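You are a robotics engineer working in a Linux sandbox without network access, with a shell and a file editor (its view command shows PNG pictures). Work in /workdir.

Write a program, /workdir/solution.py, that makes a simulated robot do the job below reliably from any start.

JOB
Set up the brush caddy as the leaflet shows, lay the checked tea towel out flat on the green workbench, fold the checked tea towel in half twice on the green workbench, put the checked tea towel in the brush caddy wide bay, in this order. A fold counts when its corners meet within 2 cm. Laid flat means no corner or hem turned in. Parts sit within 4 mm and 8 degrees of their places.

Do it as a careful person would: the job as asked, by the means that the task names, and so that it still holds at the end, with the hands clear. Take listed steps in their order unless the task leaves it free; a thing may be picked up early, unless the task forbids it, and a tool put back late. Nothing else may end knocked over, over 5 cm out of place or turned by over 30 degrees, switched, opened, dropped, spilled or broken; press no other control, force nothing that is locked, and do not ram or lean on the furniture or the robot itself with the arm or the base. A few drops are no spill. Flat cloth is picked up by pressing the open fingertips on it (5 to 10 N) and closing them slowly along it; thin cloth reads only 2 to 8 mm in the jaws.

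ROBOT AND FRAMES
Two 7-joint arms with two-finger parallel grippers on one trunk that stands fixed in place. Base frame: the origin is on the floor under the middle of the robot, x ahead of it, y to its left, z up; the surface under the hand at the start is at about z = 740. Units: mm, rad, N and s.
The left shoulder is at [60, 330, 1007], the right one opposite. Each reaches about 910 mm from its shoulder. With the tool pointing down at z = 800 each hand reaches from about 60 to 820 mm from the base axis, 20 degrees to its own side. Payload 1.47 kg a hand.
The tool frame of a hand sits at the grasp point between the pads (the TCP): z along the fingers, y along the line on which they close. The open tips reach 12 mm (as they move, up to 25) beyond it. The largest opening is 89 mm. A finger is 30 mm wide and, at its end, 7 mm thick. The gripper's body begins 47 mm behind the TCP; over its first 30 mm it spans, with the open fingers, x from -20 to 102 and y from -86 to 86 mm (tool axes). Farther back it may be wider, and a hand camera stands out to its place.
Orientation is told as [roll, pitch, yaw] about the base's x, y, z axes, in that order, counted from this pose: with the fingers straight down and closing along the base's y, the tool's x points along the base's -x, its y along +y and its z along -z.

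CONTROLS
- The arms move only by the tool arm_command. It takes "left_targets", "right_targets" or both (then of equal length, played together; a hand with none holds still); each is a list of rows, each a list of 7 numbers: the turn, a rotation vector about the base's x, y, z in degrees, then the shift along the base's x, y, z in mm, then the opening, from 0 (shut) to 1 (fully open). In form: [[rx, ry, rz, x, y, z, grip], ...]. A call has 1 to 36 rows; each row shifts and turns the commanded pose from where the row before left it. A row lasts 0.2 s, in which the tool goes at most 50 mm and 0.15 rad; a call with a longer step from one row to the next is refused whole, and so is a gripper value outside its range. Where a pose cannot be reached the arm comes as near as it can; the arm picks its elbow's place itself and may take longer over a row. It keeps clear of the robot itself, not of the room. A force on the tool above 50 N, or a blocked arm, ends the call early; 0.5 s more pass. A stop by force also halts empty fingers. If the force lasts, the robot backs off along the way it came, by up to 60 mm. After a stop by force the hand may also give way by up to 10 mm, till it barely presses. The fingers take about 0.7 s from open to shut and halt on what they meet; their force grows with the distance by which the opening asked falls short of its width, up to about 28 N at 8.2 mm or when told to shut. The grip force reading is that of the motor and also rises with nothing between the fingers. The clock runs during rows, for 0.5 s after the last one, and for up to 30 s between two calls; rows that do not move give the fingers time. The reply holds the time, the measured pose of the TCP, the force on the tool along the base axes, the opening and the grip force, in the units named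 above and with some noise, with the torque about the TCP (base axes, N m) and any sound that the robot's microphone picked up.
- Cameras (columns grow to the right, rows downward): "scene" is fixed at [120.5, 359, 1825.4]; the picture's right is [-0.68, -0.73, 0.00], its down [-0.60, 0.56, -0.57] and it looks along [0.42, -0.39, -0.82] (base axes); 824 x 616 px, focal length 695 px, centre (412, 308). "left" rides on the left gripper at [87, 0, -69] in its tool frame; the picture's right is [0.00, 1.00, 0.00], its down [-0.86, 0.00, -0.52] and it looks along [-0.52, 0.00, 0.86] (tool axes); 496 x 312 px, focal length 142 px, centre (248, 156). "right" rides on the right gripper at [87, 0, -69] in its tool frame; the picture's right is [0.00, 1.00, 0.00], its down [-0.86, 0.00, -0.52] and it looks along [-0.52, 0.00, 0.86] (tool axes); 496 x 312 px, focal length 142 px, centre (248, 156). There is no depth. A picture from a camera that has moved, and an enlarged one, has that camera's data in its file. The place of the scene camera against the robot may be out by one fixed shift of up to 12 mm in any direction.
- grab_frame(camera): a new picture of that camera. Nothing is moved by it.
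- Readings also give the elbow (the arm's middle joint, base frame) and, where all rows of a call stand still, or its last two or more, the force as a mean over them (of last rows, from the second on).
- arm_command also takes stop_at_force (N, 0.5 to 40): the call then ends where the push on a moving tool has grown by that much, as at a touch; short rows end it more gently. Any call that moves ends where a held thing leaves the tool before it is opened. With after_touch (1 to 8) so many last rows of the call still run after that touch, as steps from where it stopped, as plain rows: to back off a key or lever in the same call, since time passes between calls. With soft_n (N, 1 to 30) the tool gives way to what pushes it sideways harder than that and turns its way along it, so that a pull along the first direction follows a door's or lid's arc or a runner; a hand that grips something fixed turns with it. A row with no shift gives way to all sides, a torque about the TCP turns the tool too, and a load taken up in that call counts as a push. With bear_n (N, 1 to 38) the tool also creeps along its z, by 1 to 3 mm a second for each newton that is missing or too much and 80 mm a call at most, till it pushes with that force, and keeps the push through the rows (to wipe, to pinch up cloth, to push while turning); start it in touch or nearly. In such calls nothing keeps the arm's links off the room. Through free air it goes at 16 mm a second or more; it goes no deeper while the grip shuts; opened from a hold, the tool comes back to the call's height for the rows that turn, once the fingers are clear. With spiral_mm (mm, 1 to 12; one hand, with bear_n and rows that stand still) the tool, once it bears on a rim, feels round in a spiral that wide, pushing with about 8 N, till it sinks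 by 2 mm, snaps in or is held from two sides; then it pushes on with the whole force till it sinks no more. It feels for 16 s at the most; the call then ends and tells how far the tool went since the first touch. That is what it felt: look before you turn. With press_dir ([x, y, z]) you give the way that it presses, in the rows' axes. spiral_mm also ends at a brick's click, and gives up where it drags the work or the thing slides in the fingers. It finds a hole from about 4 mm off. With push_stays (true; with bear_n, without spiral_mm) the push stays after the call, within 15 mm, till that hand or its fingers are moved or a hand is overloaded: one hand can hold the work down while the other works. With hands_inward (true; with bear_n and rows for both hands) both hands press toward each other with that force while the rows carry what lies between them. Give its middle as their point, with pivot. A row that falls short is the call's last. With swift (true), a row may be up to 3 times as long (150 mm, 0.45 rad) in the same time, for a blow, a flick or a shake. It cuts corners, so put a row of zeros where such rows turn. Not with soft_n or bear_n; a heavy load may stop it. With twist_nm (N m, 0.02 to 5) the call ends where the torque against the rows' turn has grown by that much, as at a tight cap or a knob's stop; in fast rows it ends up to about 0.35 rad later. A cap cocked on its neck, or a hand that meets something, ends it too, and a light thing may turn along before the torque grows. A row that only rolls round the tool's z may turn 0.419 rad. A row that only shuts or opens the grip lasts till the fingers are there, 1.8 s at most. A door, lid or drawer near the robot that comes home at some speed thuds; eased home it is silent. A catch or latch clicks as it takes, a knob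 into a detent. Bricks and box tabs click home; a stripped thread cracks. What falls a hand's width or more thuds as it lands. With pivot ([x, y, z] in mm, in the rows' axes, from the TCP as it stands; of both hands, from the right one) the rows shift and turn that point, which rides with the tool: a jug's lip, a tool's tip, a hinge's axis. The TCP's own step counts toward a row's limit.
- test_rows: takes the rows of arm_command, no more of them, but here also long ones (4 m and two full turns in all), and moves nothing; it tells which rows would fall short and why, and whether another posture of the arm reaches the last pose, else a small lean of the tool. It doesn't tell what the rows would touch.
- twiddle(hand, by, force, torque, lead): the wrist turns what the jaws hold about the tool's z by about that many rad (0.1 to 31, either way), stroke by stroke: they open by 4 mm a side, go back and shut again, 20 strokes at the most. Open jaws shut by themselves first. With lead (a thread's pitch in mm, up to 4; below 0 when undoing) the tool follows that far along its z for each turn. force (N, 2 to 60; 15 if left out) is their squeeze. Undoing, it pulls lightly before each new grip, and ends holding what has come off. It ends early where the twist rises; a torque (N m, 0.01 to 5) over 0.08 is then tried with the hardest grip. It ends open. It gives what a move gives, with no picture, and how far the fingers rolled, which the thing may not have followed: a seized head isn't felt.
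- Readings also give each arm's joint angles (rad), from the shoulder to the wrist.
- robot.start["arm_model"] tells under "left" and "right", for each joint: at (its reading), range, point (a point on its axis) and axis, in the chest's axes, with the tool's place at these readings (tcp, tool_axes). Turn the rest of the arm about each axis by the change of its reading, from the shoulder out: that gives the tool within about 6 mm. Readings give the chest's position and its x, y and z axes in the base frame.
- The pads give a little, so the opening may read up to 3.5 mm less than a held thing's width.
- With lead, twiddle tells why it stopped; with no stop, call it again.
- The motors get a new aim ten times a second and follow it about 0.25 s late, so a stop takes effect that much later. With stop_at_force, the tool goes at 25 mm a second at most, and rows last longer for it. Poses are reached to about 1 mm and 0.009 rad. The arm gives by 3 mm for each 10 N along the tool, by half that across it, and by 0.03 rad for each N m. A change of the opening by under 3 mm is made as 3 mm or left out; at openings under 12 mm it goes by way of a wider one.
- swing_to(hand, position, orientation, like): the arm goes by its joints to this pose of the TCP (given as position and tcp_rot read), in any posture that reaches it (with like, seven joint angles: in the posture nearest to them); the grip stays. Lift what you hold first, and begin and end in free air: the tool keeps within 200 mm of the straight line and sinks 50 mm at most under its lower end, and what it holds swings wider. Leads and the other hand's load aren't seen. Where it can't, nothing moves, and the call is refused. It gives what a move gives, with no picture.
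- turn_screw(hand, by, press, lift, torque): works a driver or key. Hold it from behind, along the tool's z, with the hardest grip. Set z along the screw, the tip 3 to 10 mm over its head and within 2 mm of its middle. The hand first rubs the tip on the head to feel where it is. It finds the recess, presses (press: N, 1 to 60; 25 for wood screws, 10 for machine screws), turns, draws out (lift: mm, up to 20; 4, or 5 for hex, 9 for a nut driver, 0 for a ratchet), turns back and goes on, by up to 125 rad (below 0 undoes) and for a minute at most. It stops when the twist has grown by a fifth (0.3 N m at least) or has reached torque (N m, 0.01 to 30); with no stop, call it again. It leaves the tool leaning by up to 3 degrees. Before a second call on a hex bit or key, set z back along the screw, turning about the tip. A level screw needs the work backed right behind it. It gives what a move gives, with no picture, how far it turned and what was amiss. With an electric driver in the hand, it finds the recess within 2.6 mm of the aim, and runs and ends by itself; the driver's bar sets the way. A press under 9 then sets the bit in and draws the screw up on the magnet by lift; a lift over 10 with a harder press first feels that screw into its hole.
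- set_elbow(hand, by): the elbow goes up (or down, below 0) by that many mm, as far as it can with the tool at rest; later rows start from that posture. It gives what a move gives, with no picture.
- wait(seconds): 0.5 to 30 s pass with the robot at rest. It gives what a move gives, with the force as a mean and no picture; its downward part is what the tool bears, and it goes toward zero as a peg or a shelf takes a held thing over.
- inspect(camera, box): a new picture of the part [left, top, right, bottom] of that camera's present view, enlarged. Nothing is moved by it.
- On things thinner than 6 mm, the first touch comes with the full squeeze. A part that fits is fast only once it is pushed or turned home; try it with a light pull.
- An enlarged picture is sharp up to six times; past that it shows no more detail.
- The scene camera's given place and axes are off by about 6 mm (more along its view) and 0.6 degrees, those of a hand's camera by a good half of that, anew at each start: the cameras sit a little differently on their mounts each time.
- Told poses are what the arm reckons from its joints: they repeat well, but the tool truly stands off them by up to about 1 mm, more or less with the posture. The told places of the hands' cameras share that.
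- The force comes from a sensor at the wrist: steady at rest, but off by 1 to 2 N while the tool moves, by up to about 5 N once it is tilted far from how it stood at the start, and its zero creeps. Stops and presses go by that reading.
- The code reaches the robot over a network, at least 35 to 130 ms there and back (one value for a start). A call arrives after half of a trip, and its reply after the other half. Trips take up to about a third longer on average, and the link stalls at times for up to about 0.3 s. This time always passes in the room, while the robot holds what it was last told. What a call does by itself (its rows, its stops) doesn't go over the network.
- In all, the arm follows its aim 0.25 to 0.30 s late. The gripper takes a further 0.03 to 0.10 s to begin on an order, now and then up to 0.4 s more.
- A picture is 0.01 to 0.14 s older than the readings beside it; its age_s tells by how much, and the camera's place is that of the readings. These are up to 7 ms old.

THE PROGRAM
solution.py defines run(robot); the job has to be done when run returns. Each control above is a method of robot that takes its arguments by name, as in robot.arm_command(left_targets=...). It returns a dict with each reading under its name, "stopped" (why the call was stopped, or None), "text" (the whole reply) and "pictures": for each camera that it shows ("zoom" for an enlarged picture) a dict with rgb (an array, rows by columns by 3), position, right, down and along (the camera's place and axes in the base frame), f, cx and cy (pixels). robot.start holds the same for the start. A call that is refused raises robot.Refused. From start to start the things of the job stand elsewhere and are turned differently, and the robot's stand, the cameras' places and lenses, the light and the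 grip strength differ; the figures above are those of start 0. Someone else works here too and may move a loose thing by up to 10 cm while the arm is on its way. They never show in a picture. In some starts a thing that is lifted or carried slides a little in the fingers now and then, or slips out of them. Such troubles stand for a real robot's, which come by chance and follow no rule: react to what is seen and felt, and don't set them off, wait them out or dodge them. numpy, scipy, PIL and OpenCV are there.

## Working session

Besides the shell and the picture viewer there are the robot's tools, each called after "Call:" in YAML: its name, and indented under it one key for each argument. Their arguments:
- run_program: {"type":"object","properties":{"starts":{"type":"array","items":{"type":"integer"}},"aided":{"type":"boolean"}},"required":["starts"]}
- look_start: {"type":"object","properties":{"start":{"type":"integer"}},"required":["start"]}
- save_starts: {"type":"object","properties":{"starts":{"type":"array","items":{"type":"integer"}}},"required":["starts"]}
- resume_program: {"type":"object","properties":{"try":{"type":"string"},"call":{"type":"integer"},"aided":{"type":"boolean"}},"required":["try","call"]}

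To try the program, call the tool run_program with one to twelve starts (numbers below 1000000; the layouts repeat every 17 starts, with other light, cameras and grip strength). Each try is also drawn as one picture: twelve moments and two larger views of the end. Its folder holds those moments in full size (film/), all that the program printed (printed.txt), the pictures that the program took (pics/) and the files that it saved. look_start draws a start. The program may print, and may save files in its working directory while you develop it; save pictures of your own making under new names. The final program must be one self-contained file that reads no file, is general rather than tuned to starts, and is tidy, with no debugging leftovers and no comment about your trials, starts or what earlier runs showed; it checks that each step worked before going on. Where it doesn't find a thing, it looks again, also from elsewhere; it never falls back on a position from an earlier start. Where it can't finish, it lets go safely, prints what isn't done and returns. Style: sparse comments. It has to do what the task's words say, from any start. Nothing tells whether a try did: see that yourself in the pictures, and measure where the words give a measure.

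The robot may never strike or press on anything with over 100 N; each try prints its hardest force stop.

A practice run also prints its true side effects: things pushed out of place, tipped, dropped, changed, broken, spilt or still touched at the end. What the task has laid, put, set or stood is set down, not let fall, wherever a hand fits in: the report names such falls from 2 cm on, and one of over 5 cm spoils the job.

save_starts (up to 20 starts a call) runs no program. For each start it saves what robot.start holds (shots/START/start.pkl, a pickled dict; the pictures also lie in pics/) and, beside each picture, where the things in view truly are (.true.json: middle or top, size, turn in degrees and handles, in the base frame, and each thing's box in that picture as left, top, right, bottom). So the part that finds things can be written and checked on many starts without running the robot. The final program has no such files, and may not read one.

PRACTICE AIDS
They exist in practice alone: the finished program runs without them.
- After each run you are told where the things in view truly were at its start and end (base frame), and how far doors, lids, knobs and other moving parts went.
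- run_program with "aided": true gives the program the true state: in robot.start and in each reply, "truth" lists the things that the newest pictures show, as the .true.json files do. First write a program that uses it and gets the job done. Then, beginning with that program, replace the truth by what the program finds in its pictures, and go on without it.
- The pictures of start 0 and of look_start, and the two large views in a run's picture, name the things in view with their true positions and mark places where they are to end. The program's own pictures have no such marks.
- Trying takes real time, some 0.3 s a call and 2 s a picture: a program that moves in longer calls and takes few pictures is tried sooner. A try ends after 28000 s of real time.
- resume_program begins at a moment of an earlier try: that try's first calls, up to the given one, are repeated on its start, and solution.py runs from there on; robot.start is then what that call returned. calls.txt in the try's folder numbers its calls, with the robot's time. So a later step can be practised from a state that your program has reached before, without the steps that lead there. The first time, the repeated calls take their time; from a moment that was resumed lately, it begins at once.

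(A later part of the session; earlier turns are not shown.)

```bash
cd /workdir; cat src/20_motion.py src/30_seen.py
```

```text
# ---------------------------------------------------------------- motion

class Hand:
    """One arm with its gripper and camera."""

    def __init__(self, rig, side):
        self.rig, self.side = rig, side
        self.chain = Chain(rig.reply, side)
        self.grip = FULL_OPENING if self.opening > 85 else self.opening
        self.grip = 0.0 if self.read("grip_force") > 15 else self.grip  # DEV
        self.lens = Lens()

    def read(self, name):
        return self.rig.reply[f"{self.side}_{name}"]

    @property
    def p(self):
        return np.array(self.read("position"), float)

    @property
    def R(self):
        return Rotation.from_euler("xyz", self.read("tcp_rot")).as_matrix() @ TOOL_DOWN

    @property
    def yaw(self):
        return split_pose(self.R)[1]

    @property
    def q(self):
        return np.array(self.read("joint angles"), float)

    @property
    def opening(self):
        return float(self.read("opening"))

    @property
    def force(self):
        return np.array(self.rig.reply.get(f"{self.side}_mean force", self.read("wrist_force")), float)

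    def bearing(self, p):
        return heading(np.asarray(p)[:2] - self.chain.shoulder[:2])

    def reaches(self, p, R):
        return self.chain.solve(np.asarray(p, float), R) is not None

    def leaning(self, p, R, pivot, rise=0.0):
        """The pose leant about a pivot just enough to reach it, and that much higher."""
        axis = at(-perp(direction(self.bearing(pivot))), 0)
        far = norm(pivot[:2] - self.chain.shoulder[:2]) > 450
        for angle in range(0, 67, 3) if far else range(0, -31, -3):
            lean = turn(axis, angle)
            pose = pivot + lean @ (p - pivot), lean @ R
            if self.reaches(*pose) and (not rise or self.reaches(pose[0] + rise * UP, pose[1])):
                break
        return pose

    def pose(self, p, yaw, rise=0.0):
        """A pose at p with the fingers as nearly down as the arm's reach allows."""
        p = np.asarray(p, float)
        return self.leaning(p, tool(yaw), p, rise)

    def farthest(self, y, z, yaw):
        """The largest x that the hand reaches at y and z."""
        x = 760.0
        while x > 300 and not self.reaches(*self.pose([x, y, z], yaw)):
            x -= 20
        return x

    def allows(self, p, yaw):
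        """The yaw nearest to the one given that the wrist can take at p."""
        off = wrap(yaw - self.bearing(p))
        return yaw - off + np.copysign(max(abs(off), 24), off)

    def leg(self, start, end, q, speed, spin):
        """Poses along a straight line, turning the way round that the wrist allows."""
        (p0, R0), (p1, R1) = start, end
        (lean0, yaw0), (lean1, yaw1) = split_pose(R0), split_pose(R1)
        short = wrap(yaw1 - yaw0)
        best = None
        for swing in (short, short - np.copysign(360, short)):
            angle = abs(swing) + np.degrees(norm(lean1 - lean0))
            n = max(1, int(np.ceil(max(norm(p1 - p0) / speed, angle / spin) - 1e-6)))
            poses = [(p0 + (p1 - p0) * s, join_pose(lean0 + (lean1 - lean0) * s, yaw0 + swing * s))
                     for s in np.arange(1, n + 1) / n]
            now, slack = q, 1.0
            for pose in poses:
                after = self.chain.track(now, *pose)
                now = now if after is None else after
                slack = min(slack, np.pi - 0.09 - np.abs(now[[4, 6]]).max())
            if best is None or slack > max(best[0] + 0.05, -0.02):
                best = slack, poses, now
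            if slack > -0.02:
                break
        return best[1], best[2]

    def rows(self, *stops, speed=45.0, spin=8.0, grip=None):
        """Rows through the stops: points, or (point, orientation) pairs."""
        if grip is not None:
            self.grip = grip
        poses, q = [(self.p, self.R)], self.chain.posture(self.p, self.R)
        if q is None:
            q = self.q
        q[6] = self.q[6] + wrap(q[6] - self.q[6], 2 * np.pi)
        for stop in stops:
            p, R = stop if isinstance(stop, tuple) else (stop, poses[-1][1])
            more, q = self.leg(poses[-1], (np.asarray(p, float), R), q, speed, spin)
            poses += more
        return [self.row(b[0] - a[0], np.degrees(rotvec(b[1] @ a[1].T))) for a, b in zip(poses, poses[1:])]

    def row(self, shift=(0, 0, 0), spin=(0, 0, 0)):
        return [*map(float, spin), *map(float, shift), float(np.clip(self.grip / FULL_OPENING, 0, 1))]

    def play(self, rows, **options):
        return self.rig.play({self: rows}, **options)

    def move(self, *stops, speed=45.0, spin=8.0, grip=None, **options):
        return self.play(self.rows(*stops, speed=speed, spin=spin, grip=grip), **options)

    def travel(self, p, R):
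        """Goes to a pose in free air, by a swing of the whole arm where straight rows will not do."""
        self.move((p, R))
        if abs(self.q[2]) > 0.6 or not self.is_at(p, R):
            self.swing(p, R)
        if not self.is_at(p, R):
            raise Failed(f"the {self.side} hand did not get to its place")

    def is_at(self, p, R):
        return norm(self.p - p) < 5 and norm(rotvec(R @ self.R.T)) < 0.06

    def swing(self, p, R, swivel=0.0):
        """Goes through free air into the elbow-up posture for a pose."""
        like = self.chain.solve(p, R, swivel)
        like = self.chain.solve(p, R) if like is None else like
        if like is None:
            return False
        try:
            self.rig.reply = self.rig.robot.swing_to(
                hand=self.side, position=[float(x) for x in p], like=[float(x) for x in like],
                orientation=[float(x) for x in Rotation.from_matrix(R @ TOOL_DOWN).as_euler("xyz")])
        except self.rig.robot.Refused as e:
            log("swing refused", e)  # DEV
            return False
        log_reply(self.rig.reply, {self: []}, {"swing": self.q.tolist()})  # DEV
        return True

    def shift(self, by, speed=45.0, **options):
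        n = max(1, int(np.ceil(norm(by) / speed)))
        return self.play([self.row(np.asarray(by, float) / n)] * n, **options)

    def grip_rows(self, opening, steps=1):
        rows = []
        for self.grip in np.linspace(min(self.grip, self.opening) if opening < self.grip else self.opening,
                                     opening, steps + 1)[1:]:
            rows.append(self.row())
        return rows

    def set_grip(self, opening, steps=1):
        return self.play(self.grip_rows(opening, steps) + [self.row()])

    def picture(self, box=None):
        return self.rig.picture(self.side, box)


class Rig:
    """The robot with its latest readings."""

    def __init__(self, robot):
        self.robot, self.reply = robot, robot.start
        self.left, self.right = Hand(self, "left"), Hand(self, "right")
        self.hands = {"left": self.left, "right": self.right}

    def play(self, rows, **options):
        """Plays the rows of one or both hands; returns why they were cut short, if they were."""
        n = max(len(r) for r in rows.values())
        rows = {hand: r + [hand.row()] * (n - len(r)) for hand, r in rows.items()}
        for i in range(0, n, 36):
            self.reply = self.robot.arm_command(**{f"{h.side}_targets": r[i:i + 36] for h, r in rows.items()}, **options)
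            log_reply(self.reply, rows, options)  # DEV
            if self.reply["stopped"]:
                return self.reply["stopped"]
        return None

    def together(self, *stops, speed=40.0, **options):
        """Takes both hands through stops, each a pair (left, right) of (point, yaw); they lean as their reach needs."""
        hands = self.left, self.right
        rows, poses = {h: [] for h in hands}, [(h.p, h.R) for h in hands]
        now = [(p, split_pose(R)[1]) for p, R in poses]
        for stop in stops:
            pieces = int(np.ceil(max(norm(b[0] - a[0]) for a, b in zip(now, stop)) / (3 * speed) + 1e-6))
            for s in np.arange(1, pieces + 1) / pieces:
                goals = [h.pose(a[0] + s * (b[0] - a[0]), a[1] + s * wrap(b[1] - a[1])) for h, a, b in zip(hands, now, stop)]
                steps = [(b[0] - a[0], np.degrees(rotvec(b[1] @ a[1].T))) for a, b in zip(poses, goals)]
                n = int(np.ceil(max(max(norm(shift) / speed, norm(spin) / 8, 0.5) for shift, spin in steps)))
                for hand, (shift, spin) in zip(hands, steps):
                    rows[hand] += [hand.row(shift / n, spin / n)] * n
                poses = goals
            now = stop
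        stopped = self.play(rows, **options)
        return not stopped and all(norm(h.p - pose[0]) < 15 for h, pose in zip(hands, poses))

    def wait(self, seconds=0.5):
        self.reply = self.robot.wait(seconds=seconds)

    def picture(self, camera, box=None):
        if box is None:
            reply = self.robot.grab_frame(camera=camera)
        else:
            reply = self.robot.inspect(camera=camera, box=[int(b) for b in box])
        data = reply["pictures"][camera if box is None else "zoom"]
        note_truth(reply, data, camera, self)  # DEV
        return View(data, self.hands[camera].lens if camera in self.hands else None)


# ---------------------------------------------------------------- colours and searching

COLOURS = ("blue", "yellow", "red", "green", "pale", "brown", "bench", "wood", "busy")


def chroma(rgb):
    """Greenness and blueness, which hardly change with the light."""
    r, g, b = np.moveaxis(np.log(rgb + 6), -1, 0)
    return g - (r + b) / 2, b - r


def bench_cast(views):
    green, blue = chroma(np.concatenate([view.smooth[::4, ::4] for view in views]))
    bench = (green > 0.6 * np.percentile(green, 75)) & (blue > -0.5)
    return np.array([np.median(green[bench]), np.median(blue[bench])])


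def colours(view):
    """How much each pixel looks like each of COLOURS; they are judged against the colour of the bench."""
    if "colours" not in view.maps:
        g, b = (channel - cast for channel, cast in zip(chroma(view.smooth), view.lens.cast))
        warm = expit((-g - 0.08) / 0.02) * expit((g + 0.3) / 0.03)
        lush = expit((g - 0.12 * b - 0.085) / 0.02)
        grey = view.smooth.mean(-1)
        busy = cv2.blur(np.abs(grey - cv2.blur(grey, (5, 5))), (5, 5)) / view.level.mean(-1)
        view.maps["colours"] = np.float32(np.dstack([
            expit((b - 2 * g - 0.45) / 0.08),
            expit((g + 0.02) / 0.04) * expit((-b - 1.05) / 0.1),
            expit((-g - 0.33) / 0.035) * expit((-b - 0.9) / 0.1),
            lush * expit((b + 0.85) / 0.08),
            warm * expit((b + 0.88) / 0.05) * expit(-b / 0.08),
            warm * expit((-b - 0.82) / 0.05),
            (1 - lush) * expit((g + 0.085) / 0.015) * expit((0.6 - np.abs(b)) / 0.08),
            warm * expit((-b - 0.1) / 0.08),
            np.minimum(busy / 0.12, 1)]))
    return view.maps["colours"]


class Space:
    """Level sections through the room: the colours that several pictures agree on at each point."""
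    STEP = 3.0

    def __init__(self, views, low, high):
        self.views, self.low, self.levels = views, np.array(low, float), {}
        self.xy = np.stack(np.meshgrid(*(np.arange(a, b, self.STEP) for a, b in zip(low, high)), indexing="ij"), -1)

    def level(self, z):
        z = round(z / 4) * 4
        if z not in self.levels:
            points = np.dstack([self.xy, np.full(self.xy.shape[:2], z)])
            total, count = np.zeros(points.shape[:2] + (len(COLOURS),), np.float32), np.zeros(points.shape[:2])
            for view in self.views:
                pixels = view.project(points)
                seen = view.inside(pixels)
                total[seen] += lookup(colours(view), pixels[seen])
                count += seen
            self.levels[z] = np.moveaxis(total / np.float32(np.maximum(count, 1.2))[..., None], -1, 0).copy()
        return self.levels[z]

    def match(self, groups, yaws, count=1, apart=20.0):
        """The best places (score, x, y, yaw) for groups of samples (colour, points); "not " turns a colour round."""
        shape = np.array(self.xy.shape[:2])
        best, best_yaw = np.zeros(shape, np.float32), np.zeros(shape)
        for yaw in yaws:
            score = np.ones(shape, np.float32)
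            for colour, points in groups:
                total = np.zeros(shape, np.float32)
                for point in np.asarray(points, float) @ turn(UP, yaw).T:
                    shift = np.round(point[:2] / self.STEP).astype(int)
                    a, b = np.maximum(shift, 0), np.maximum(np.minimum(shape + shift, shape), np.maximum(shift, 0))
                    c, d = a - shift, b - shift
                    section = self.level(point[2])[COLOURS.index(colour.split()[-1])]
                    total[c[0]:d[0], c[1]:d[1]] += section[a[0]:b[0], a[1]:b[1]]
                score *= 1 - total / len(points) if colour.startswith("not ") else total / len(points)
            best_yaw[score > best] = yaw
            best = np.maximum(best, score)
        found = []
        for _ in range(count):
            k = np.unravel_index(best.argmax(), best.shape)
            found.append((float(best[k]), *self.xy[k], best_yaw[k]))
            best[np.linalg.norm(self.xy - self.xy[k], axis=-1) < apart] = 0
        return found


def grid(us, vs, zs):
    return np.stack(np.meshgrid(us, vs, zs), -1).reshape(-1, 3).astype(float)


def circle(radius, z, n=8):
    return ring(z * UP, radius, n)[0]
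```

```bash
cd /workdir; cat src/35_things.py src/40_vantage.py src/45_scene.py
```

```text
# ---------------------------------------------------------------- the things

BENCH = 740.0


def block(centre, half, top, yaw=0.0, radius=0.0):
    """An obstacle that rises from the bench: a rounded rectangle and its top."""
    return np.array([centre[0], centre[1], half[0], half[1], *direction(yaw), radius, top])


class Rod:
    """A round part. Its bands are (from, to, colour) along the axis, from the foot."""

    def __init__(self, name, radius, bands, bore=0.0):
        self.name, self.radius, self.bands, self.bore = name, radius, bands, bore
        self.length = bands[-1][1]
        self.colour = bands[0][2]
        self.centre, self.axis = None, UP

    def placed(self, centre, axis=UP):
        rod = copy.copy(self)
        rod.centre, rod.axis = np.array(centre, float), unit(axis)
        return rod

    def end(self, sign):
        return self.centre + sign * self.axis * self.length / 2

    @property
    def foot(self):
        return self.end(-1)

    @property
    def head(self):
        return self.end(1)

    @property
    def upright(self):
        return self.axis[2] > 0.9

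    def blocks(self):
        half = norm((self.head - self.centre)[:2])
        top = self.centre[2] + abs(self.axis[2]) * self.length / 2 + self.radius * norm(self.axis[:2])
        return [block(self.centre, (half, 0), top, heading(self.axis), self.radius + 1)]

    def facing(self, view):
        """Directions across the axis, toward the camera and sideways, and the half angle of the side in view."""
        offset = view.eye - self.centre
        offset = offset - self.axis * (offset @ self.axis)
        toward = unit(offset + 1e-3 * view.axes[:, 0])
        return toward, np.cross(self.axis, toward), np.degrees(np.arccos(self.radius / max(norm(offset), self.radius + 0.1)))

    def contours(self, view, hidden, like):
        """What shows of its outline, bands and ends, but for the lengths hidden at its foot and head."""
        toward, side, half = self.facing(view)
        low, high = hidden[0], self.length - hidden[1]
        parts = []
        for sign in (-1, 1):
            edge = self.foot + self.radius * (turn(self.axis, sign * half) @ toward)
            parts.append(line(edge + (low + 2) * self.axis, edge + (high - 2) * self.axis, 12))
        for height in [band[0] for band in self.bands] + [self.length]:
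            if low <= height <= high:
                parts.append(arc(self.foot + height * self.axis, toward, side, self.radius, -65, 65, 10))
        for sign, covered in ((1, hidden[1]), (-1, hidden[0])):
            if not covered and sign * unit(view.eye - like.end(sign)) @ like.axis > 0.35:
                end = self.end(sign)
                parts.append(arc(end, toward, side, self.radius, 80, 280, 16))
                if self.bore:
                    parts.append(arc(end, toward, sign * side, self.bore, 0, 360, 24, -1))
        return joined(*parts)

    def likeness(self, views, hidden=(0, 0)):
        """How well the colours on it agree with the pictures, from 0 to 1."""
        sums = {}
        for view in views:
            toward, side, half = self.facing(view)
            for low, high, colour in self.bands:
                low, high = max(low, hidden[0]) + 3, min(high, self.length - hidden[1]) - 3
                if colour is None or high <= low:
                    continue
                normals = np.array([turn(self.axis, angle) @ toward for angle in (-35, 0, 35)]).repeat(6, 0)
                points = self.foot + np.tile(np.linspace(low, high, 6), 3)[:, None] * self.axis + self.radius * normals
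                if high > self.length - 4:
                    rim = arc(self.head, toward, side, (self.radius + self.bore) / 2, 0, 360, 8)[0]
                    points, normals = np.vstack([points, rim]), np.vstack([normals, np.tile(self.axis, (8, 1))])
                rays, pixels = view.eye - points, view.project(points)
                weights = np.maximum((rays * normals).sum(1) / np.linalg.norm(rays, axis=1) - 0.1, 0) * view.inside(pixels)
                values = lookup(colours(view), pixels)[:, COLOURS.index(colour)]
                sums[colour] = sums.get(colour, 0) + np.array([values @ weights, weights.sum()])
        shares = [total / weight for total, weight in sums.values() if weight > 0.5]
        return float(min(shares, default=0))

    def fitted(self, views, reach=5.0, tilt=3.0, sink=4.0, hidden=(0, 0)):
        """The rod moved to where the pictures show it, and how sure that is."""
        u = unit(np.cross(UP, self.axis)) if not self.upright else np.array([1.0, 0, 0])
        v = np.cross(self.axis, u)

        def rod(x):
            return self.placed(x[:3], self.axis + np.radians(x[3]) * u + np.radians(x[4]) * v)

        def contours(x, view):
            return rod(x).contours(view, hidden, self)

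        views = [view for view in views if view.inside(view.project(np.array([self.foot, self.centre, self.head]))).any()]
        if not views:
            return self, 0.0
        guess = slide(views, contours, np.r_[self.centre, 0, 0], reach)
        x, share = refine(views, contours, guess, [4, 4, sink, tilt if self.upright else 8, tilt])
        return rod(x), share * rod(x).likeness(views, hidden)

    def candidates(self, space, count):
        """Where it may stand or lie."""
        floor, r, half = BENCH + 5, self.radius, self.length / 2
        shown = [band for band in self.bands if band[2] == self.colour][-1]
        groups = [(self.colour, grid(0, 0, floor + np.linspace(max(shown[0], 0.4 * shown[1]), shown[1] - 12, 4))),
                  ("not " + self.colour, circle(r + 9, floor + shown[1]))]
        if self.bands[-1][2] == self.colour:
            groups.append((self.colour, circle((r + self.bore) / 2, floor + self.length)))
        else:
            groups.append((self.bands[-1][2], circle(r / 2, floor + self.length)))
        rods = [self.placed([x, y, floor + half]) for score, x, y, _ in space.match(groups, [0], count + 2) if score > 0.08]
        z = BENCH + r + 3
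        groups = [(colour, grid(np.linspace(low + 4, high - 4, 4) - half, [-r / 2, r / 2], z))
                  for low, high, colour in self.bands if colour]
        groups.append(("not " + self.colour, np.vstack([grid(np.linspace(-half, half, 4), [-r - 7, r + 7], z),
                                                        grid([-half - 9, half + 9], [-r / 2, r / 2], z)])))
        for score, x, y, yaw in space.match(groups, range(0, 180 if self.bore else 360, 10), count + 1):
            if score > 0.15:
                rods.append(self.placed([x, y, z - 1], at(direction(yaw), 0)))
        return rods


TUBES = [Rod(f"{colour} tube", 15, ((0, 75, colour),), bore=12) for colour in ("blue", "yellow", "red")]
BRUSHES = [Rod(f"{colour} brush", 8.3, ((0, 90, colour), (90, 114, None), (114, 130, "pale")))
           for colour in ("blue", "yellow", "red")]
STICK = Rod("paste stick", 12.5, ((0, 12, "green"), (12, 58, "pale"), (58, 82, "green")))


class Flat:
    """A thing that stands level, given by a point, a yaw and a rise above its usual height."""

    def __init__(self, x, y, yaw, rise=0.0):
        self.xy, self.yaw, self.rise = np.array([x, y], float), float(yaw), float(rise)
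        self.u = at(direction(yaw), 0)

    def point(self, local):
        return np.asarray(local, float) @ turn(UP, self.yaw).T + at(self.xy, BENCH + self.rise)

    def carry(self, contours):
        points, tangents, signs = contours
        return self.point(points), tangents @ turn(UP, self.yaw).T, signs

    def blocks(self):
        return [block(self.point([u, v, 0]), (du, dv), BENCH + self.rise + top, self.yaw)
                for u, v, du, dv, top in self.SOLID]

    def fitted(self, views, reach=5.0, swing=3.0, sink=1.0):
        def contours(x, view):
            return type(self)(*x).carry(self.EDGES)

        x = slide(views, contours, np.r_[self.xy, self.yaw, self.rise], reach)
        x, share = refine(views, contours, x, [4, 4, swing, sink], (reach + 1, 3.0, 1.8, 1.2))
        return type(self)(*x), share

    @classmethod
    def candidates(cls, space, count=1):
        groups = [(colour, points + BENCH * UP) for colour, points in cls.SAMPLES]
        return [(score, cls(x, y, yaw)) for score, x, y, yaw in space.match(groups, cls.YAWS, count)]


def outline(corners, spacing, sign=0):
    corners = np.array(corners, float)
    return joined(*[line(a, b, int(norm(b - a) / spacing) + 1, sign) for a, b in zip(corners, corners[1:])])


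class Caddy(Flat):
    """Its x runs from the wide bay to the row of holes; ROW goes from the blue tube to the red one."""
    ROW = (-60, 0, 60)
    BAY, SLOT, PEGS, HOLES = -55.0, 45.3, 76.0, 125.0
    FLOOR, PEG_TOP, STRIP_TOP, RIM = 8.0, 22.0, 28.0, 40.0
    HOLE_RIMS = joined(*[ring(np.array([125.0, v, 28.0]), 13.9, 24, -1) for v in ROW])
    PEG_RIMS = joined(*[ring(np.array([76.0, v, 22.0]), 9.5, 16, 1) for v in ROW])
    EDGES = joined(HOLE_RIMS, PEG_RIMS, outline([(100, 94, 28), (100, -94, 28)], 6),
                   outline([(155, -100, 38.5), (155, 100, 38.5), (-155, 100, 38.5), (-155, -100, 38.5), (155, -100, 38.5)], 10))
    SOLID = ((0, 0, 155, 100, 8), (0, 98, 155, 2, 40), (0, -98, 155, 2, 40), (153, 0, 2, 100, 40), (-153, 0, 2, 100, 40),
             (125, 0, 26, 96, 28), (76, 0, 11, 72, 22), (45, 89, 8, 7, 42), (45, -89, 8, 7, 42))
    SAMPLES = (("brown", grid([-135, -80, -25, 30], [-80, 0, 80], 8)),
               ("wood", grid([-148, -50, 50, 148], [-93, 93], 36)),
               ("pale", grid([107, 143], [-85, -30, 30, 85], 28)),
               ("not wood", np.vstack([grid([-140, -50, 50, 140], [-110, 110], 36), grid([-165, 165], [-80, 0, 80], 36)])))
    YAWS = range(0, 360, 4)


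class Board(Flat):
    EDGES = outline([(150, -62.5, 6), (150, 62.5, 6), (-150, 62.5, 6), (-150, -62.5, 6), (150, -62.5, 6)], 8)
    SOLID = ((0, 0, 150, 63, 6), (-75, 14, 74, 17, 36), (-75, -40, 60, 10, 16), (52, 48, 97, 10, 16))
    SAMPLES = (("wood", grid([-143, -70, 0, 70, 143], [-56, 0, 56], 6)),
               ("bench", grid([-140, -70, 0, 70, 140], -69, 6)), ("bench", grid([-140, -110, -80], 69, 6)),
               ("bench", grid(-157, [-50, -25, 0, 25, 50], 6)), ("bench", grid(157, [-50, -25, 0, 25], 6)))
    YAWS = range(-130, -49, 2)


class Leaflet(Flat):
    """Given by the middle of its lower edge; it leans back along its x."""
    EDGES = outline([(135, 210, 265), (0, 210, 1), (0, -210, 1), (135, -210, 265)], 10)
    SOLID = ((97, 0, 97, 210, 40), (107, 0, 87, 210, 90), (118, 0, 72, 210, 150), (132, 0, 56, 210, 210), (146, 0, 40, 210, 267))
    SAMPLES = (("pale", np.vstack([grid(6, np.linspace(-200, 200, 9), 12), grid(35, [-200, 200], 68)])),
               ("bench", grid(-9, np.linspace(-200, 200, 9), 0)),
               ("not pale", np.vstack([grid(6, [-220, 220], 12), grid(20, [-220, 220], 40)])))
    YAWS = range(-40, 41, 2)


class Handle(Flat):
    """Given by the middle of its lower edge, which runs along its x."""
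    name = "handle"
    HEIGHT = 90.0
    EDGES = joined(*[outline([(-95, v, 20), (-95, v, 50), (-50, v, 90), (50, v, 90), (95, v, 50), (95, v, 20)], 6) for v in (-3, 3)],
                   line(np.array([-50.0, -3, 90]), np.array([-50.0, 3, 90]), 3),
                   line(np.array([50.0, -3, 90]), np.array([50.0, 3, 90]), 3))
    SOLID = ((0, 0, 95, 3, 55), (0, 0, 88, 3, 72), (0, 0, 70, 3, 90))
    SAMPLES = (("busy", grid(np.linspace(-47, 47, 9), 0, 95)), ("busy", grid(np.linspace(-30, 30, 5), 0, 57)),
               ("wood", grid([-85, -60, 60, 85], 0, [25, 50])), ("wood", grid(np.linspace(-45, 45, 5), 0, 90)),
               ("not busy", grid([-70, -60, 60, 70], 0, 95)))
    YAWS = range(0, 180, 3)


def find_rods(space, kind, count):
    """The likeliest rods of a kind."""
    hidden = (35 if kind.length > 100 else 0, 0)
    fits = [rod.fitted(space.views, hidden=hidden if rod.upright else (0, 0)) for rod in kind.candidates(space, count)]
    found = []
    for rod, sure in sorted(fits, key=lambda fit: -fit[1]):
        rod.sure = sure  # DEV
        if sure > 0.2 and all(norm(rod.centre - other.centre) > 24 for other in found):
            found.append(rod)
    return found


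# ---------------------------------------------------------------- taking pictures

CAMERA_AXES = np.array([[0.0, 1, 0], [-0.857, 0, -0.515], [-0.515, 0, 0.857]])
CRUISE = BENCH + 225


def zoom(hand, points, margin=25.0):
    """An enlarged picture that holds the points."""
    whole = hand.rig.robot.start["pictures"][hand.side]
    size = np.array(whole["rgb"].shape[1::-1])
    local = ((np.array(points) - hand.p) @ hand.R - CAMERA) @ CAMERA_AXES.T
    depth = np.maximum(local[:, 2:], 30)
    pixels, room = size / 2 + whole["f"] * local[:, :2] / depth, margin * whole["f"] / depth
    low, high = (pixels - room).min(0), (pixels + room).max(0)
    box = size * np.clip(((high - low) / size).max(), 0.2, 1)
    corner = np.clip((low + high - box) / 2, 0, size - box)
    return hand.picture([*corner, *(corner + box)])


def panorama(hand):
    """Four pictures that cover what the fingers leave free."""
    return [hand.picture([u, v, u + 149, v + 94]) for u in (100, 247) for v in (0, 90)]


def eye_at(eye, R):
    return np.asarray(eye, float) - R @ CAMERA, R


def look_down(hand, target, distance, yaw, slant=0):
    """Takes the camera over the target, slanted as little from the given slant as its reach needs."""
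    axis = at(-perp(direction(hand.bearing(target))), 0)
    for angle in sorted(range(-30, 55, 6), key=lambda a: abs(a - slant)):
        lean = turn(axis, angle)
        p, R = eye_at(target + lean @ UP * distance, lean @ tool(yaw, -10))
        p[2] = max(p[2], CRUISE)
        if hand.reaches(p, R):
            return hand.travel(p, R)
    raise Failed("the camera cannot get there")


def calibrate(hand, caddy, far_views):
    """Learns how the camera sits from pictures of the caddy's holes and pegs; returns the caddy."""
    lens, rims = hand.lens, joined(Caddy.HOLE_RIMS, Caddy.PEG_RIMS)
    target, views, marks = caddy.point([95, 0, 25]), [], []
    for off, slant in ((90, 0), (180, 0), (180, 24), (270, 0)):
        look_down(hand, target, 260, hand.bearing(target) + off, slant)
        views.append(zoom(hand, caddy.point(grid([45, 150], [-90, 90], 25)), 8))
        x = slide(views[-1:], lambda x, view: Caddy(*x).carry(rims), np.r_[caddy.xy, caddy.yaw], 14)
        marks.append(views[-1].project(Caddy(*x).point(rims[0])))

    def contours(x, view):
        lens.error = x[4:]
        return Caddy(*x[:4]).carry(rims)

    def misses(x):
        shapes = [contours(x, view)[0] for view in views]
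        return np.r_[np.ravel([view.project(points) - mark for view, points, mark in zip(views, shapes, marks)]) / 15,
                     (x - guess) / spread]

    guess = np.r_[caddy.xy, caddy.yaw, 0, lens.error]
    spread = np.r_[20, 20, 5, 1, [0.006] * 3, [3.5] * 3]
    x, _ = refine(views, contours, least_squares(misses, guess, x_scale=spread).x, spread, (3, 3, 2, 1.2))
    x, _ = refine(views + far_views, contours, x, spread, (4, 3, 2, 1.2))
    x, share = refine(views, contours, x, spread / 1000, (1.2,))
    log("CAL", hand.side, x[:4], np.degrees(x[4:7]) * 10, x[7:], share)  # DEV
    lens.error = x[4:] if share > 0.6 else guess[4:]
    if share <= 0.6:
        raise Failed("the caddy is not where it was seen")
    return Caddy(*x[:4])


# ---------------------------------------------------------------- the scene

class Scene:
    """Where the things are, as last seen."""
    LOW, HIGH = (170, -680), (900, 330)

    def __init__(self, rig):
        self.rig = rig
        self.caddy = self.board = self.leaflet = None
        self.loose, self.placed = [], []
        self.calibrated = set()
        self.surveys = 0

    def park(self, hand):
        p = hand.chain.shoulder + [300, np.sign(hand.chain.shoulder[1]) * 110, 90]
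        if norm(hand.p - p) > 20:
            hand.travel(p, tool(hand.bearing(p) + 180))

    def use(self, hand):
        self.park(self.rig.left if hand is self.rig.right else self.rig.right)
        return hand

    def wide_views(self):
        """Pictures of the bench from three places, a little different each time."""
        left, right = self.rig.left, self.rig.right
        jog = at(35 * direction(137 * self.surveys), 0) * (self.surveys > 0)
        self.surveys += 1
        views = {left: [], right: []}
        for hand, eye, R in ((left, (500, 130, 470), tool(180, -13)), (right, (470, -330, 470), tool(180, -13)),
                             (right, (290, -70, 400), tool(-20, 10))):
            self.use(hand).travel(*hand.leaning(*eye_at(eye + BENCH * UP + jog, R), eye + BENCH * UP))
            TRUTH["tag"] = "wide"  # DEV
            views[hand] += panorama(hand)
            TRUTH["tag"] = ""  # DEV
        for hand in views:
            hand.lens.cast = bench_cast(views[hand])
        return views

    def find(self, kind, space, least):
        score, thing = kind.candidates(space)[0]
        thing, share = thing.fitted(space.views)
        log("FIND", kind.__name__, score, share, thing.xy, thing.yaw)  # DEV
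        if score < least:
            raise Failed(f"the {kind.__name__.lower()} is not to be seen")
        return thing

    def survey(self):
        views = self.wide_views()
        space = Space(sum(views.values(), []), self.LOW, self.HIGH)
        self.caddy = self.find(Caddy, space, 0.25)
        for hand in (self.rig.right, self.rig.left):
            if hand not in self.calibrated:
                self.caddy = calibrate(self.use(hand), self.caddy, views[hand])
                self.calibrated.add(hand)
        return Space(space.views, self.LOW, self.HIGH)
```

```bash
cd /workdir; cat src/60_towel_seen.py src/70_towel.py; cat devlib.py; cat tmp/det.py; cat exp/s2.py exp/c2.py exp/t10.py; cat build.py
```

```text
# ---------------------------------------------------------------- seeing the towel

class Plan:
    """Pictures laid out on a level plane at 1 mm a pixel; rows run along -x and columns along -y."""

    def __init__(self, views, low, high, z):
        self.origin = np.array(high, float)
        rows, cols = np.ceil(self.origin - low).astype(int)
        self.xy = self.origin - np.stack(np.mgrid[:rows, :cols], -1)
        points = np.concatenate([self.xy, np.full((rows, cols, 1), z)], -1)
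        total, weight = np.zeros((rows, cols, 3), np.float32), np.zeros((rows, cols), np.float32)
        for view in views:
            uv = view.project(points).astype(np.float32)
            border = np.minimum(uv, np.float32([view.width - 1, view.height - 1]) - uv).min(-1)
            w = np.clip(border / 10, 0, 1)
            total += w[..., None] * cv2.remap(view.rgb, uv[..., 0], uv[..., 1], cv2.INTER_LINEAR)
            weight += w
        self.seen = weight > 0.05
        self.rgb = total / np.maximum(weight, 1e-3)[..., None]

    def sample(self, image, xy):
        index = self.origin - np.asarray(xy, float)
        return ndimage.map_coordinates(image, [index[..., 0], index[..., 1]], order=1, mode="nearest")


def disc(radius):
    return cv2.getStructuringElement(cv2.MORPH_ELLIPSE, (2 * radius + 1,) * 2)


def fit_line(points):
    centre = points.mean(0)
    _, s, vt = np.linalg.svd(points - centre, full_matrices=False)
    along = vt[0] * np.sign(vt[0] @ (points[-1] - points[0]))
    return centre, along, s[1] / np.sqrt(len(points))


def crossing(p, u, q, v):
    return p + u * np.linalg.solve(np.array([u, -v]).T, q - p)[0]


class Corner:
    def __init__(self, tip, hems, score):
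        self.tip, self.hems, self.score = tip, hems, score
        self.inward = unit(hems[0] + hems[1])


class Cloth:
    """The towel as seen from above: its outline and the corners that lie free."""

    def __init__(self, plan, allowed):
        self.plan = plan
        green, self.blue = chroma(cv2.GaussianBlur(plan.rgb, (0, 0), 0.8))
        allowed = allowed & plan.seen
        bench = allowed & (green > 0.6 * np.percentile(green[allowed], 70))
        level, cast = np.median(green[bench]), np.median(self.blue[bench])
        self.grey = np.log(cv2.GaussianBlur(plan.rgb[..., 0], (0, 0), 0.8) + 6)
        checks = self.blue - ndimage.median_filter(self.blue[::4, ::4], 9).repeat(4, 0).repeat(4, 1)[
            :green.shape[0], :green.shape[1]] > 0.22
        mask = allowed & (green < 0.42 * level) & (self.blue > cast - 0.75)
        mask = cv2.morphologyEx(np.uint8(mask), cv2.MORPH_OPEN, disc(2))
        labels, n = ndimage.label(cv2.morphologyEx(mask, cv2.MORPH_CLOSE, disc(2)))
        votes = np.bincount(labels[checks & (ndimage.binary_erosion(mask, iterations=3))], minlength=n + 1)
        votes[0] = 0
        self.found = votes.max() > 150
        if not self.found:
            return
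        self.mask = ndimage.binary_fill_holes(labels == votes.argmax())
        self.area = float(self.mask.sum())
        self.centre = plan.xy[self.mask].mean(0)
        self.outline = self.trace()
        self.corners = self.find_corners()

    def trace(self):
        """The outline, anticlockwise, a point each millimetre."""
        contour = max(cv2.findContours(np.uint8(self.mask), cv2.RETR_EXTERNAL, cv2.CHAIN_APPROX_NONE)[0], key=len)
        points = ndimage.gaussian_filter1d(self.plan.origin - contour[:, 0, ::-1], 1.5, axis=0, mode="wrap")
        if cv2.contourArea(np.float32(points), True) < 0:
            points = points[::-1]
        points = np.vstack([points, points[:1]])
        run = np.r_[0, np.cumsum(np.linalg.norm(np.diff(points, axis=0), axis=1))]
        steps = np.arange(0, run[-1], 1.0)
        return np.stack([np.interp(steps, run, points[:, 0]), np.interp(steps, run, points[:, 1])], 1)

    def weave(self, tip, hems, size=30):
        """How well the checks near a corner run along its two hems, from -1 to 1."""
        a, b = np.mgrid[3:size + 3, 3:size + 3]
        patch = self.plan.sample(self.grey, tip + a[..., None] * hems[0] + b[..., None] * hems[1])
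        slope = np.gradient(patch, axis=0) + 1j * np.gradient(patch, axis=1)
        return float(np.real(slope ** 4 / (np.abs(slope) ** 2 + 1e-9)).sum() / (np.abs(slope) ** 2).sum())

    def find_corners(self):
        line, n = self.outline, len(self.outline)
        before, after = line - np.roll(line, 12, 0), np.roll(line, -12, 0) - line
        bend = np.degrees(np.arctan2(before[:, 0] * after[:, 1] - before[:, 1] * after[:, 0], (before * after).sum(1)))
        corners = []
        for i in np.flatnonzero((bend > 50) & (bend == ndimage.maximum_filter1d(bend, 25, mode="wrap"))):
            (p, u, e0), (q, v, e1) = (fit_line(line[(i + s * np.arange(4, 30)) % n]) for s in (1, -1))
            angle = np.degrees(np.arccos(u @ v))
            if not 45 < angle < 130:
                continue
            tip = crossing(p, u, q, v)
            score = self.weave(tip, (u, v)) - abs(angle - 90) / 70 - 0.2 * (e0 + e1) - max(0, norm(tip - line[i]) - 3) / 12
            corners.append(Corner(tip if norm(tip - line[i]) < 6 else line[i], (u, v), score))
        return sorted(corners, key=lambda c: -c.score)

    def corner_near(self, xy, within):
        near = [c for c in self.corners if norm(c.tip - xy) < within]
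        return max(near, key=lambda c: c.score - norm(c.tip - xy) / (2 * within)) if near else None

    def point(self, way):
        """The tip that lies farthest that way, and the direction from it into the cloth."""
        tip = self.outline[np.argmax(self.outline @ way)]
        corner = self.corner_near(tip, 12)
        if corner and corner.score > -0.4:
            return corner.tip, corner.inward
        return tip, unit(self.plan.xy[self.mask & (np.linalg.norm(self.plan.xy - tip, axis=-1) < 45)].mean(0) - tip)

    def farthest_from(self, xy):
        return self.outline[np.argmax(np.linalg.norm(self.outline - xy, axis=1))]



# ---------------------------------------------------------------- handling the towel

INSET = 25


class Towel:
    """Works in the free part of the bench, between the caddy and the right wall."""

    def __init__(self, rig, front, wall, caddy_end, back, top):
        self.rig, self.left, self.right = rig, rig.left, rig.right
        self.front, self.wall, self.side, self.back, self.top = front, wall, caddy_end, back, top
        self.home = np.array([max(front + 35, min(back - 330, 310)), min(caddy_end - 55, -300)])
        self.low = top + 26

    def look(self, xy=None, height=470, yaw=180):
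        hand = self.right
        centre = self.home + [150, -220] if xy is None else xy
        R = tool(yaw, -13)
        p = at(centre, self.top + height) - R @ CAMERA
        if hand.p[2] < self.top + 160:
            hand.move(hand.pose(at(hand.p, self.top + 160), hand.yaw))
        hand.move((p, R), grip=FULL_OPENING)
        views = [hand.picture([u, v, u + 149, v + 94]) for u in (100, 247) for v in (0, 90)]
        plan = Plan(views, (self.front - 10, self.wall + 15), (min(self.home[0] + 440, self.back + 40), self.side + 10), self.top + 2)
        cloth = Cloth(plan, (np.abs(plan.xy[..., 0] - (self.front + self.back + 3) / 2) < (self.back - self.front - 3) / 2) & (plan.xy[..., 1] < self.side - 3))
        note_cloth(cloth)  # DEV
        return cloth

    def pinch(self, hand, xy, yaw, inward):
        """Gathers a ridge of cloth between the fingertips, which stay level; after a miss, farther inward."""
        yaw = hand.allows(xy, yaw)
        for pitch in sorted(range(-45, 46, 3), key=abs):
            R = tool(yaw, pitch)
            if hand.reaches(at(xy, self.low - 6), R) and hand.reaches(at(xy, self.low + 100), R):
                break
        xy = xy + inward * min(abs(pitch), 7)
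        above = at(xy, self.low + 100)
        hand.move((above, R), grip=46)
        if hand is self.right and not -0.1 < hand.q[2] < 0.8:
            hand.swing(above, R, 0.4)
        for deeper, opening in ((0, 46), (9, 56)):
            goal = at(xy + deeper * inward, self.low + 9)
            hand.move(goal, grip=opening)
            if norm(hand.p - goal) > 6 and hand.p[2] > self.low + 30:
                raise Failed("the towel is out of reach")
            hand.shift([0, 0, -22], stop_at_force=2.5)
            hand.play([hand.row()] * 2 + hand.grip_rows(0, 6) + [hand.row()], bear_n=7, press_dir=[0, 0, -1])
            log("PINCH", hand.side, xy, yaw, pitch, hand.opening, hand.p[2])  # DEV
            if hand.opening > 0.5:
                return
            hand.play([hand.row(20 * UP)] + hand.grip_rows(56))
        raise Failed("the fingers missed the towel")

    def pinch_corner(self, hand, tip, inward):
        self.pinch(hand, tip + INSET * inward, heading(-inward), inward)

    def release(self, *hands, smooth=False):
        """Sets the pinches down; the opening fingers may smooth them out."""
        for hand in hands if smooth else ():
            hand.shift([0, 0, self.low - 8 - hand.p[2]], speed=20, stop_at_force=2.5)
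            hand.play([hand.row()] + hand.grip_rows(46, 4) + [hand.row()], bear_n=3, press_dir=[0, 0, -1])
        self.rig.play({h: h.grip_rows(46, 1 if smooth else 3) + h.rows(h.p + 20 * UP, h.pose(h.p + 100 * UP, h.yaw))
                       for h in hands})

    def park_left(self):
        hand = self.left
        hand.move(hand.pose(at(hand.p + [40, 60, 0], max(hand.p[2], self.top + 250)), hand.yaw),
                  hand.pose([400, 20, self.top + 320], 110))

    def shake(self, hands, times=3, by=110):
        self.rig.play({h: [h.row([0, 0, by]), h.row([0, 0, -by])] * times + [h.row()] * 3 for h in hands}, swift=True)

    def stretch(self, span, x, z, yaws):
        """Lifts what both hands hold and draws it taut along y; returns the span."""
        left, right, y = self.left, self.right, self.home[1]
        apart = unit(at(right.p - left.p, 0))
        lift = [(h.p + [0, 0, 110] + s * 12 * apart, h.yaw) for h, s in ((left, 1), (right, -1))]
        self.rig.together(lift, ((at((x, y), z), yaws[0]), (at((x, y - span + 40), z), yaws[1])))
        self.rig.play({left: left.rows(left.pose(left.p, yaws[0], 125)),
                       right: right.rows((right.p, right.pose(right.p - [0, 70, 0], yaws[1], 125)[1]))})
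        if not right.shift([0, -110, 0], speed=20, stop_at_force=3):
            raise Failed("the towel slipped out")
        right.shift([0, 8, 0])
        log("SPAN", norm(left.p - right.p))  # DEV
        return norm(left.p - right.p)

    def lay_kite(self, corner):
        """Hangs the towel from one corner and lays it out with that corner where the left hand can take it."""
        hand = self.right
        self.pinch_corner(hand, corner.tip, corner.inward)
        way, end = direction(103), self.home - [0, 10]
        end[0] = np.clip(self.left.chain.shoulder[0] + np.sqrt(max(775 ** 2 - (330 - end[1]) ** 2, 0)), end[0] + 15, 390)
        hand.move(at(hand.p, self.top + 200), hand.pose(at(end - 330 * way, self.top + 440), 105, 125))
        self.shake([hand])
        hand.move(hand.pose(at(end - 420 * way, self.top + 430), 105), hand.pose(at(end - 370 * way, self.top + 385), 105),
                  hand.pose(at(end - 30 * way, self.low + 25), 105), hand.pose(at(end, self.low + 4), 105), speed=40)
        self.release(hand, smooth=True)

    def lay_triangle(self, cloth):
        """Hangs the kite from its head and a hem near its tail, so that a side corner comes to lie free."""
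        left, right = self.left, self.right
        tip, inward = cloth.point(direction(105))
        tail = cloth.farthest_from(tip)
        i = np.argmin(np.linalg.norm(cloth.outline - tail, axis=1))
        p, along, _ = fit_line(cloth.outline[(i + np.arange(60, 90)) % len(cloth.outline)])
        p = p + 16 * perp(along)
        log("KITE", tip, tail, norm(tail - tip), p)  # DEV
        self.pinch(right, p, heading(tip - p), perp(along))
        self.pinch(left, tip + INSET * inward, float(np.clip(heading(-inward) % 360, 95, 120)), inward)
        x, y = self.home
        span = self.stretch(360, x + 100, self.top + 300, (95, 90))
        self.shake([left, right])
        note_air(self)  # DEV
        room = min(left.farthest(y, self.top + 110, 100) - x, 220)
        swing = np.degrees(np.arcsin((260 - room) / 250))
        stops = []
        for ahead, angle, heights in ((20, 0, (290, 290)), (20 + room / 2, swing * 0.6, (185, 170)), (room, swing, (100, 35))):
            a, flat = np.array([x + ahead, y]), np.sqrt(span ** 2 - (heights[0] - heights[1]) ** 2) - 4
            stops.append(((at(a, self.top + heights[0]), 92 + angle),
                          (at(a + flat * direction(angle - 90), self.top + heights[1]), 90 + angle)))
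        self.rig.together(*stops, speed=40)
        self.release(right)

    def take_side_corner(self):
        a = self.left.p[:2]
        cloth = self.look(a + [-70, -250], 330, 215)
        tip, inward = cloth.point(unit(perp(cloth.farthest_from(a) - a)) * -1)
        if not 100 < norm(tip - a) < 320:
            raise Failed("no corner came free")
        self.pinch_corner(self.right, tip, inward)

    def take_near_corners(self, cloth):
        for hand, angle in ((self.right, 225), (self.left, 135)):
            self.pinch_corner(hand, *cloth.point(direction(angle)))

    def pair(self, span, ahead, height, yaw):
        x, y = self.home
        return (at((x + ahead, y), self.top + height), 180 - yaw), (at((x + ahead, y - span), self.top + height), 180 + yaw)

    def hang(self):
        span = self.stretch(265, self.home[0] + 110, self.top + 335, (115, 245))
        self.shake([self.left, self.right])
        note_air(self)  # DEV
        return span

    def lay_toward(self, span):
        """Lays the hanging towel out with the held hem near the robot."""
        room = min(self.left.farthest(self.home[1], self.top + 315, 115), self.back - 35, self.home[0] + 300) - self.home[0]
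        log("ROOM", room)  # DEV
        self.rig.together(self.pair(span, room, 320, 65), self.pair(span, 25, 55, 55), self.pair(span, 0, 32, 50), speed=40)
        self.release(self.right, self.left, smooth=True)
        self.park_left()

    def lay_away(self, span):
        """Lays it out with the free hem near the robot."""
        room = min(self.left.farthest(self.home[1], self.top + 35, 95), self.back - 70, self.home[0] + 290) - self.home[0]
        log("ROOM", room)  # DEV
        self.rig.together(self.pair(span, 0, 325, 70), self.pair(span, room - 10, 325 - room, 85),
                          self.pair(span, room, 35, 85), speed=40)
        self.release(self.right, self.left)
        self.park_left()

    def fold_across(self, cloth):
        """Lifts the towel by the middles of its side hems and lays both halves down together."""
        far_left, near_left, near_right, far_right = (cloth.point(direction(a))[0] for a in (45, 135, 225, 315))
        middles = (far_left + near_left) / 2, (far_right + near_right) / 2
        across = unit(middles[1] - middles[0])
        self.pinch(self.right, middles[1] - 18 * across, heading(across), -across)
        self.pinch(self.left, middles[0] + 18 * across, heading(-across), across)
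        span = self.stretch(norm(middles[1] - middles[0]) - 15, self.home[0] + 150, self.top + 200, (90, 270))
        note_air(self)  # DEV
        self.rig.together(self.pair(span, 165, 190, 90), self.pair(span, 15, 45, 90), self.pair(span, 0, 30, 90), speed=30)
        self.release(self.right, self.left)
        self.park_left()

    def fold_along(self, cloth):
        """Lifts the strip by its middle and lays both halves down together."""
        hand = self.right
        centre, size, angle = cv2.minAreaRect(np.float32(cloth.outline))
        centre, along = np.array(centre), direction(angle + 90 * (size[1] > size[0]))
        along *= np.sign(along[1])
        self.pinch(hand, centre, heading(perp(along)), np.zeros(2))
        hand.move(at(centre, self.top + 120), at(centre - 60 * along, self.top + 205), speed=25)
        self.rig.wait(1)
        note_air(self)  # DEV
        hand.move(at(centre + 90 * along, self.top + 50), at(centre + 110 * along, self.top + 32), speed=30)
        self.release(hand)

    def let_go(self):
        for hand in (self.right, self.left):
            if hand.grip == 0 and hand.p[2] > self.low + 30:
                hand.move(hand.pose(at(hand.p, self.low + 15), hand.yaw))
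        self.release(*[h for h in (self.right, self.left) if h.p[2] < self.low + 100 or h.grip == 0] or [self.right])
        self.park_left()


import pickle,glob,os
def views(d):
    out=[]
    with open(d+'/views.pkl','rb') as f:
        while True:
            try: out.append(pickle.load(f))
            except EOFError: break
    files=sorted(glob.glob(d+'/pics/*.png'))
    files=[f for f in files if not os.path.basename(f).startswith('000_')]
    if len(files)==len(out):
        for v,f in zip(out,files): v['file']=f
    return out
import numpy as np,cv2
def source(*names):
    g={}
    for f in sorted(glob.glob('/workdir/src/*.py')):
        if '01_dev' in f: continue
        exec(compile(open(f).read(),f,'exec'),g)
    g['log']=lambda *a:None
    return g
def load(g,v,mount=None):
    d=dict(v['data']); d['rgb']=cv2.imread(v['file'])[...,::-1]
    if mount is None and v.get('mount') is not None:
        mount=g['Lens'](); mount.error=v['mount'].copy()
    return g['View'](d,mount)
def things(n):
    import json
    T={}
    for f in glob.glob(f'/workdir/shots/{n%17}/pics/*.true.json'):
        for t in json.load(open(f))['things']: T[t['name']]=t
    return T
def survey_dirs():
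    return sorted(glob.glob('/workdir/runs/02[45]_*'))
def truth(d):
    import json
    return json.load(open(d+'/truth.json'))
def draw(view,contours,im=None,col=(0,255,0),s=1):
    if im is None: im=cv2.resize(view.rgb[...,::-1],None,fx=s,fy=s,interpolation=cv2.INTER_CUBIC).copy()
    for p in view.project(contours[0]): cv2.circle(im,tuple(int(round(a)) for a in (p+0.5)*s-0.5),1,col,-1)
    return im
import sys,pickle,time; sys.path.insert(0,'/workdir'); sys.path.insert(0,'/workdir/tmp')
from rect import *
what=sys.argv[1]
for d in devlib.survey_dirs():
    V=[v for v in get(d,'wideR') if v.f>200]; V[0].lens.cast=bench_cast(V)
    lens=Lens(); W=[devlib.load(g,v,lens) for v in devlib.views(d) if v['tag']=='wideL']; lens.cast=bench_cast(W)
    T=devlib.truth(d); t0=time.time(); sp=Space(V+W,(170,-680),(900,330)); s=d[-2:]+' '
    if what=='flat':
      for cls,name in ((Caddy,'brush caddy'),(Board,'brush board'),(Handle,'caddy handle'),(Leaflet,'caddy leaflet')):
        C=cls.candidates(sp,2); sc,c=C[0]
        if cls is Handle: c.rise=6
        f,q=c.fitted(V)
        t=[t for t in T if t['name']==name]
        s+=f'{name[6:9]} {sc:.2f}/{C[1][0]:.2f} q{q:.2f} '
        if t:
            t=t[0]; p=f.point([96.5,0,0])[:2] if cls is Leaflet else f.xy
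            s+=f"{np.round(p-t['centre'][:2],1)} {wrap(f.yaw-t['yaw']-90*(cls is Leaflet),180 if cls is Handle else 360):.1f} | "
    else:
      for kind in TUBES+BRUSHES+[STICK]:
        n=3 if kind is STICK else 1
        F=find_rods(sp,kind,n); s+=kind.name[0]+kind.name.split()[1][0]+':'
        for k,r in enumerate(F):
            e=min((norm(r.centre-t['centre']) for t in T if t['name'].replace(' stencil','')==kind.name),default=-1)
            s+=('%.2f/%.1f%s '%(r.sure,e,'' if r.upright else 'L')) if k<n else '(%.2f) '%r.sure
    print(s,'%.1fs'%(time.time()-t0))
def run(robot):
    rig=Rig(robot); S=Scene(rig)
    S.survey()
    ALL={}
    for c in ('left','right','scene'):
        rig.picture(c)
        for t in TRUTH.get('all',[]): ALL[(t['name'],tuple(t.get('centre',t.get('top'))))]=t
    json.dump(list(ALL.values()),open('truth.json','w'))
    pickle.dump({h.side:(h.lens.error,h.lens.cast) for h in (rig.left,rig.right)},open('lens.pkl','wb'))
def which(robot):
    import os
    return int(os.getcwd().split('start')[-1])
def site(rig):
    import json,glob
    T={}
    for f in glob.glob('/workdir/shots/%d/pics/*.true.json'%(which(0)%17)):
        for t in json.load(open(f))['things']: T[t['name']]=t
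    t=T['green workbench']['top']; c=T['brush caddy']
    L=json.load(open('/workdir/exp/leaf.json')).get(str(which(0)%17)); back=t[0]-395+420
    if L:
        a=np.radians(L[2]); back=L[0]-97-abs(210*np.cos(a))*(1 if L[2]>-90 else -1)*0+(-210*np.cos(a) if L[2]>-90 else 210*np.cos(a)*0.3)
    log('BACK',back)
    return Towel(rig,t[0]-395,t[1]-595,c['centre'][1]-160,back,740)
def run(robot):
    rig=Rig(robot); T=site(rig)
    T.park_left()
    for n in range(2):
      try:
        cl=T.look()
        good=[c for c in cl.corners if c.score>-0.4] or cl.corners[:1]
        T.lay_kite(min(good,key=lambda c:c.tip[1]))
        T.lay_triangle(T.look())
        T.take_side_corner()
        T.lay_away(T.hang())
        T.take_near_corners(T.look())
        T.lay_toward(T.hang())
        T.fold_across(T.look())
        T.fold_along(T.look())
        T.look()
        return
      except Failed as e:
        log("Error",e); T.let_go()
        if rig.reply['clock']>110: return
import sys,glob
dev='--final' not in sys.argv
extra=[a for a in sys.argv[1:] if not a.startswith('--')]
text=''.join(open(f).read() for f in sorted(glob.glob('/workdir/src/*.py'))+extra)
if not dev: text=''.join(l for l in text.splitlines(True) if not l.rstrip().endswith('# DEV'))
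compile(text,'solution.py','exec')
open('/workdir/solution.py','w').write(text.rstrip()+'\n')
print(len(text.splitlines()),'lines')
```

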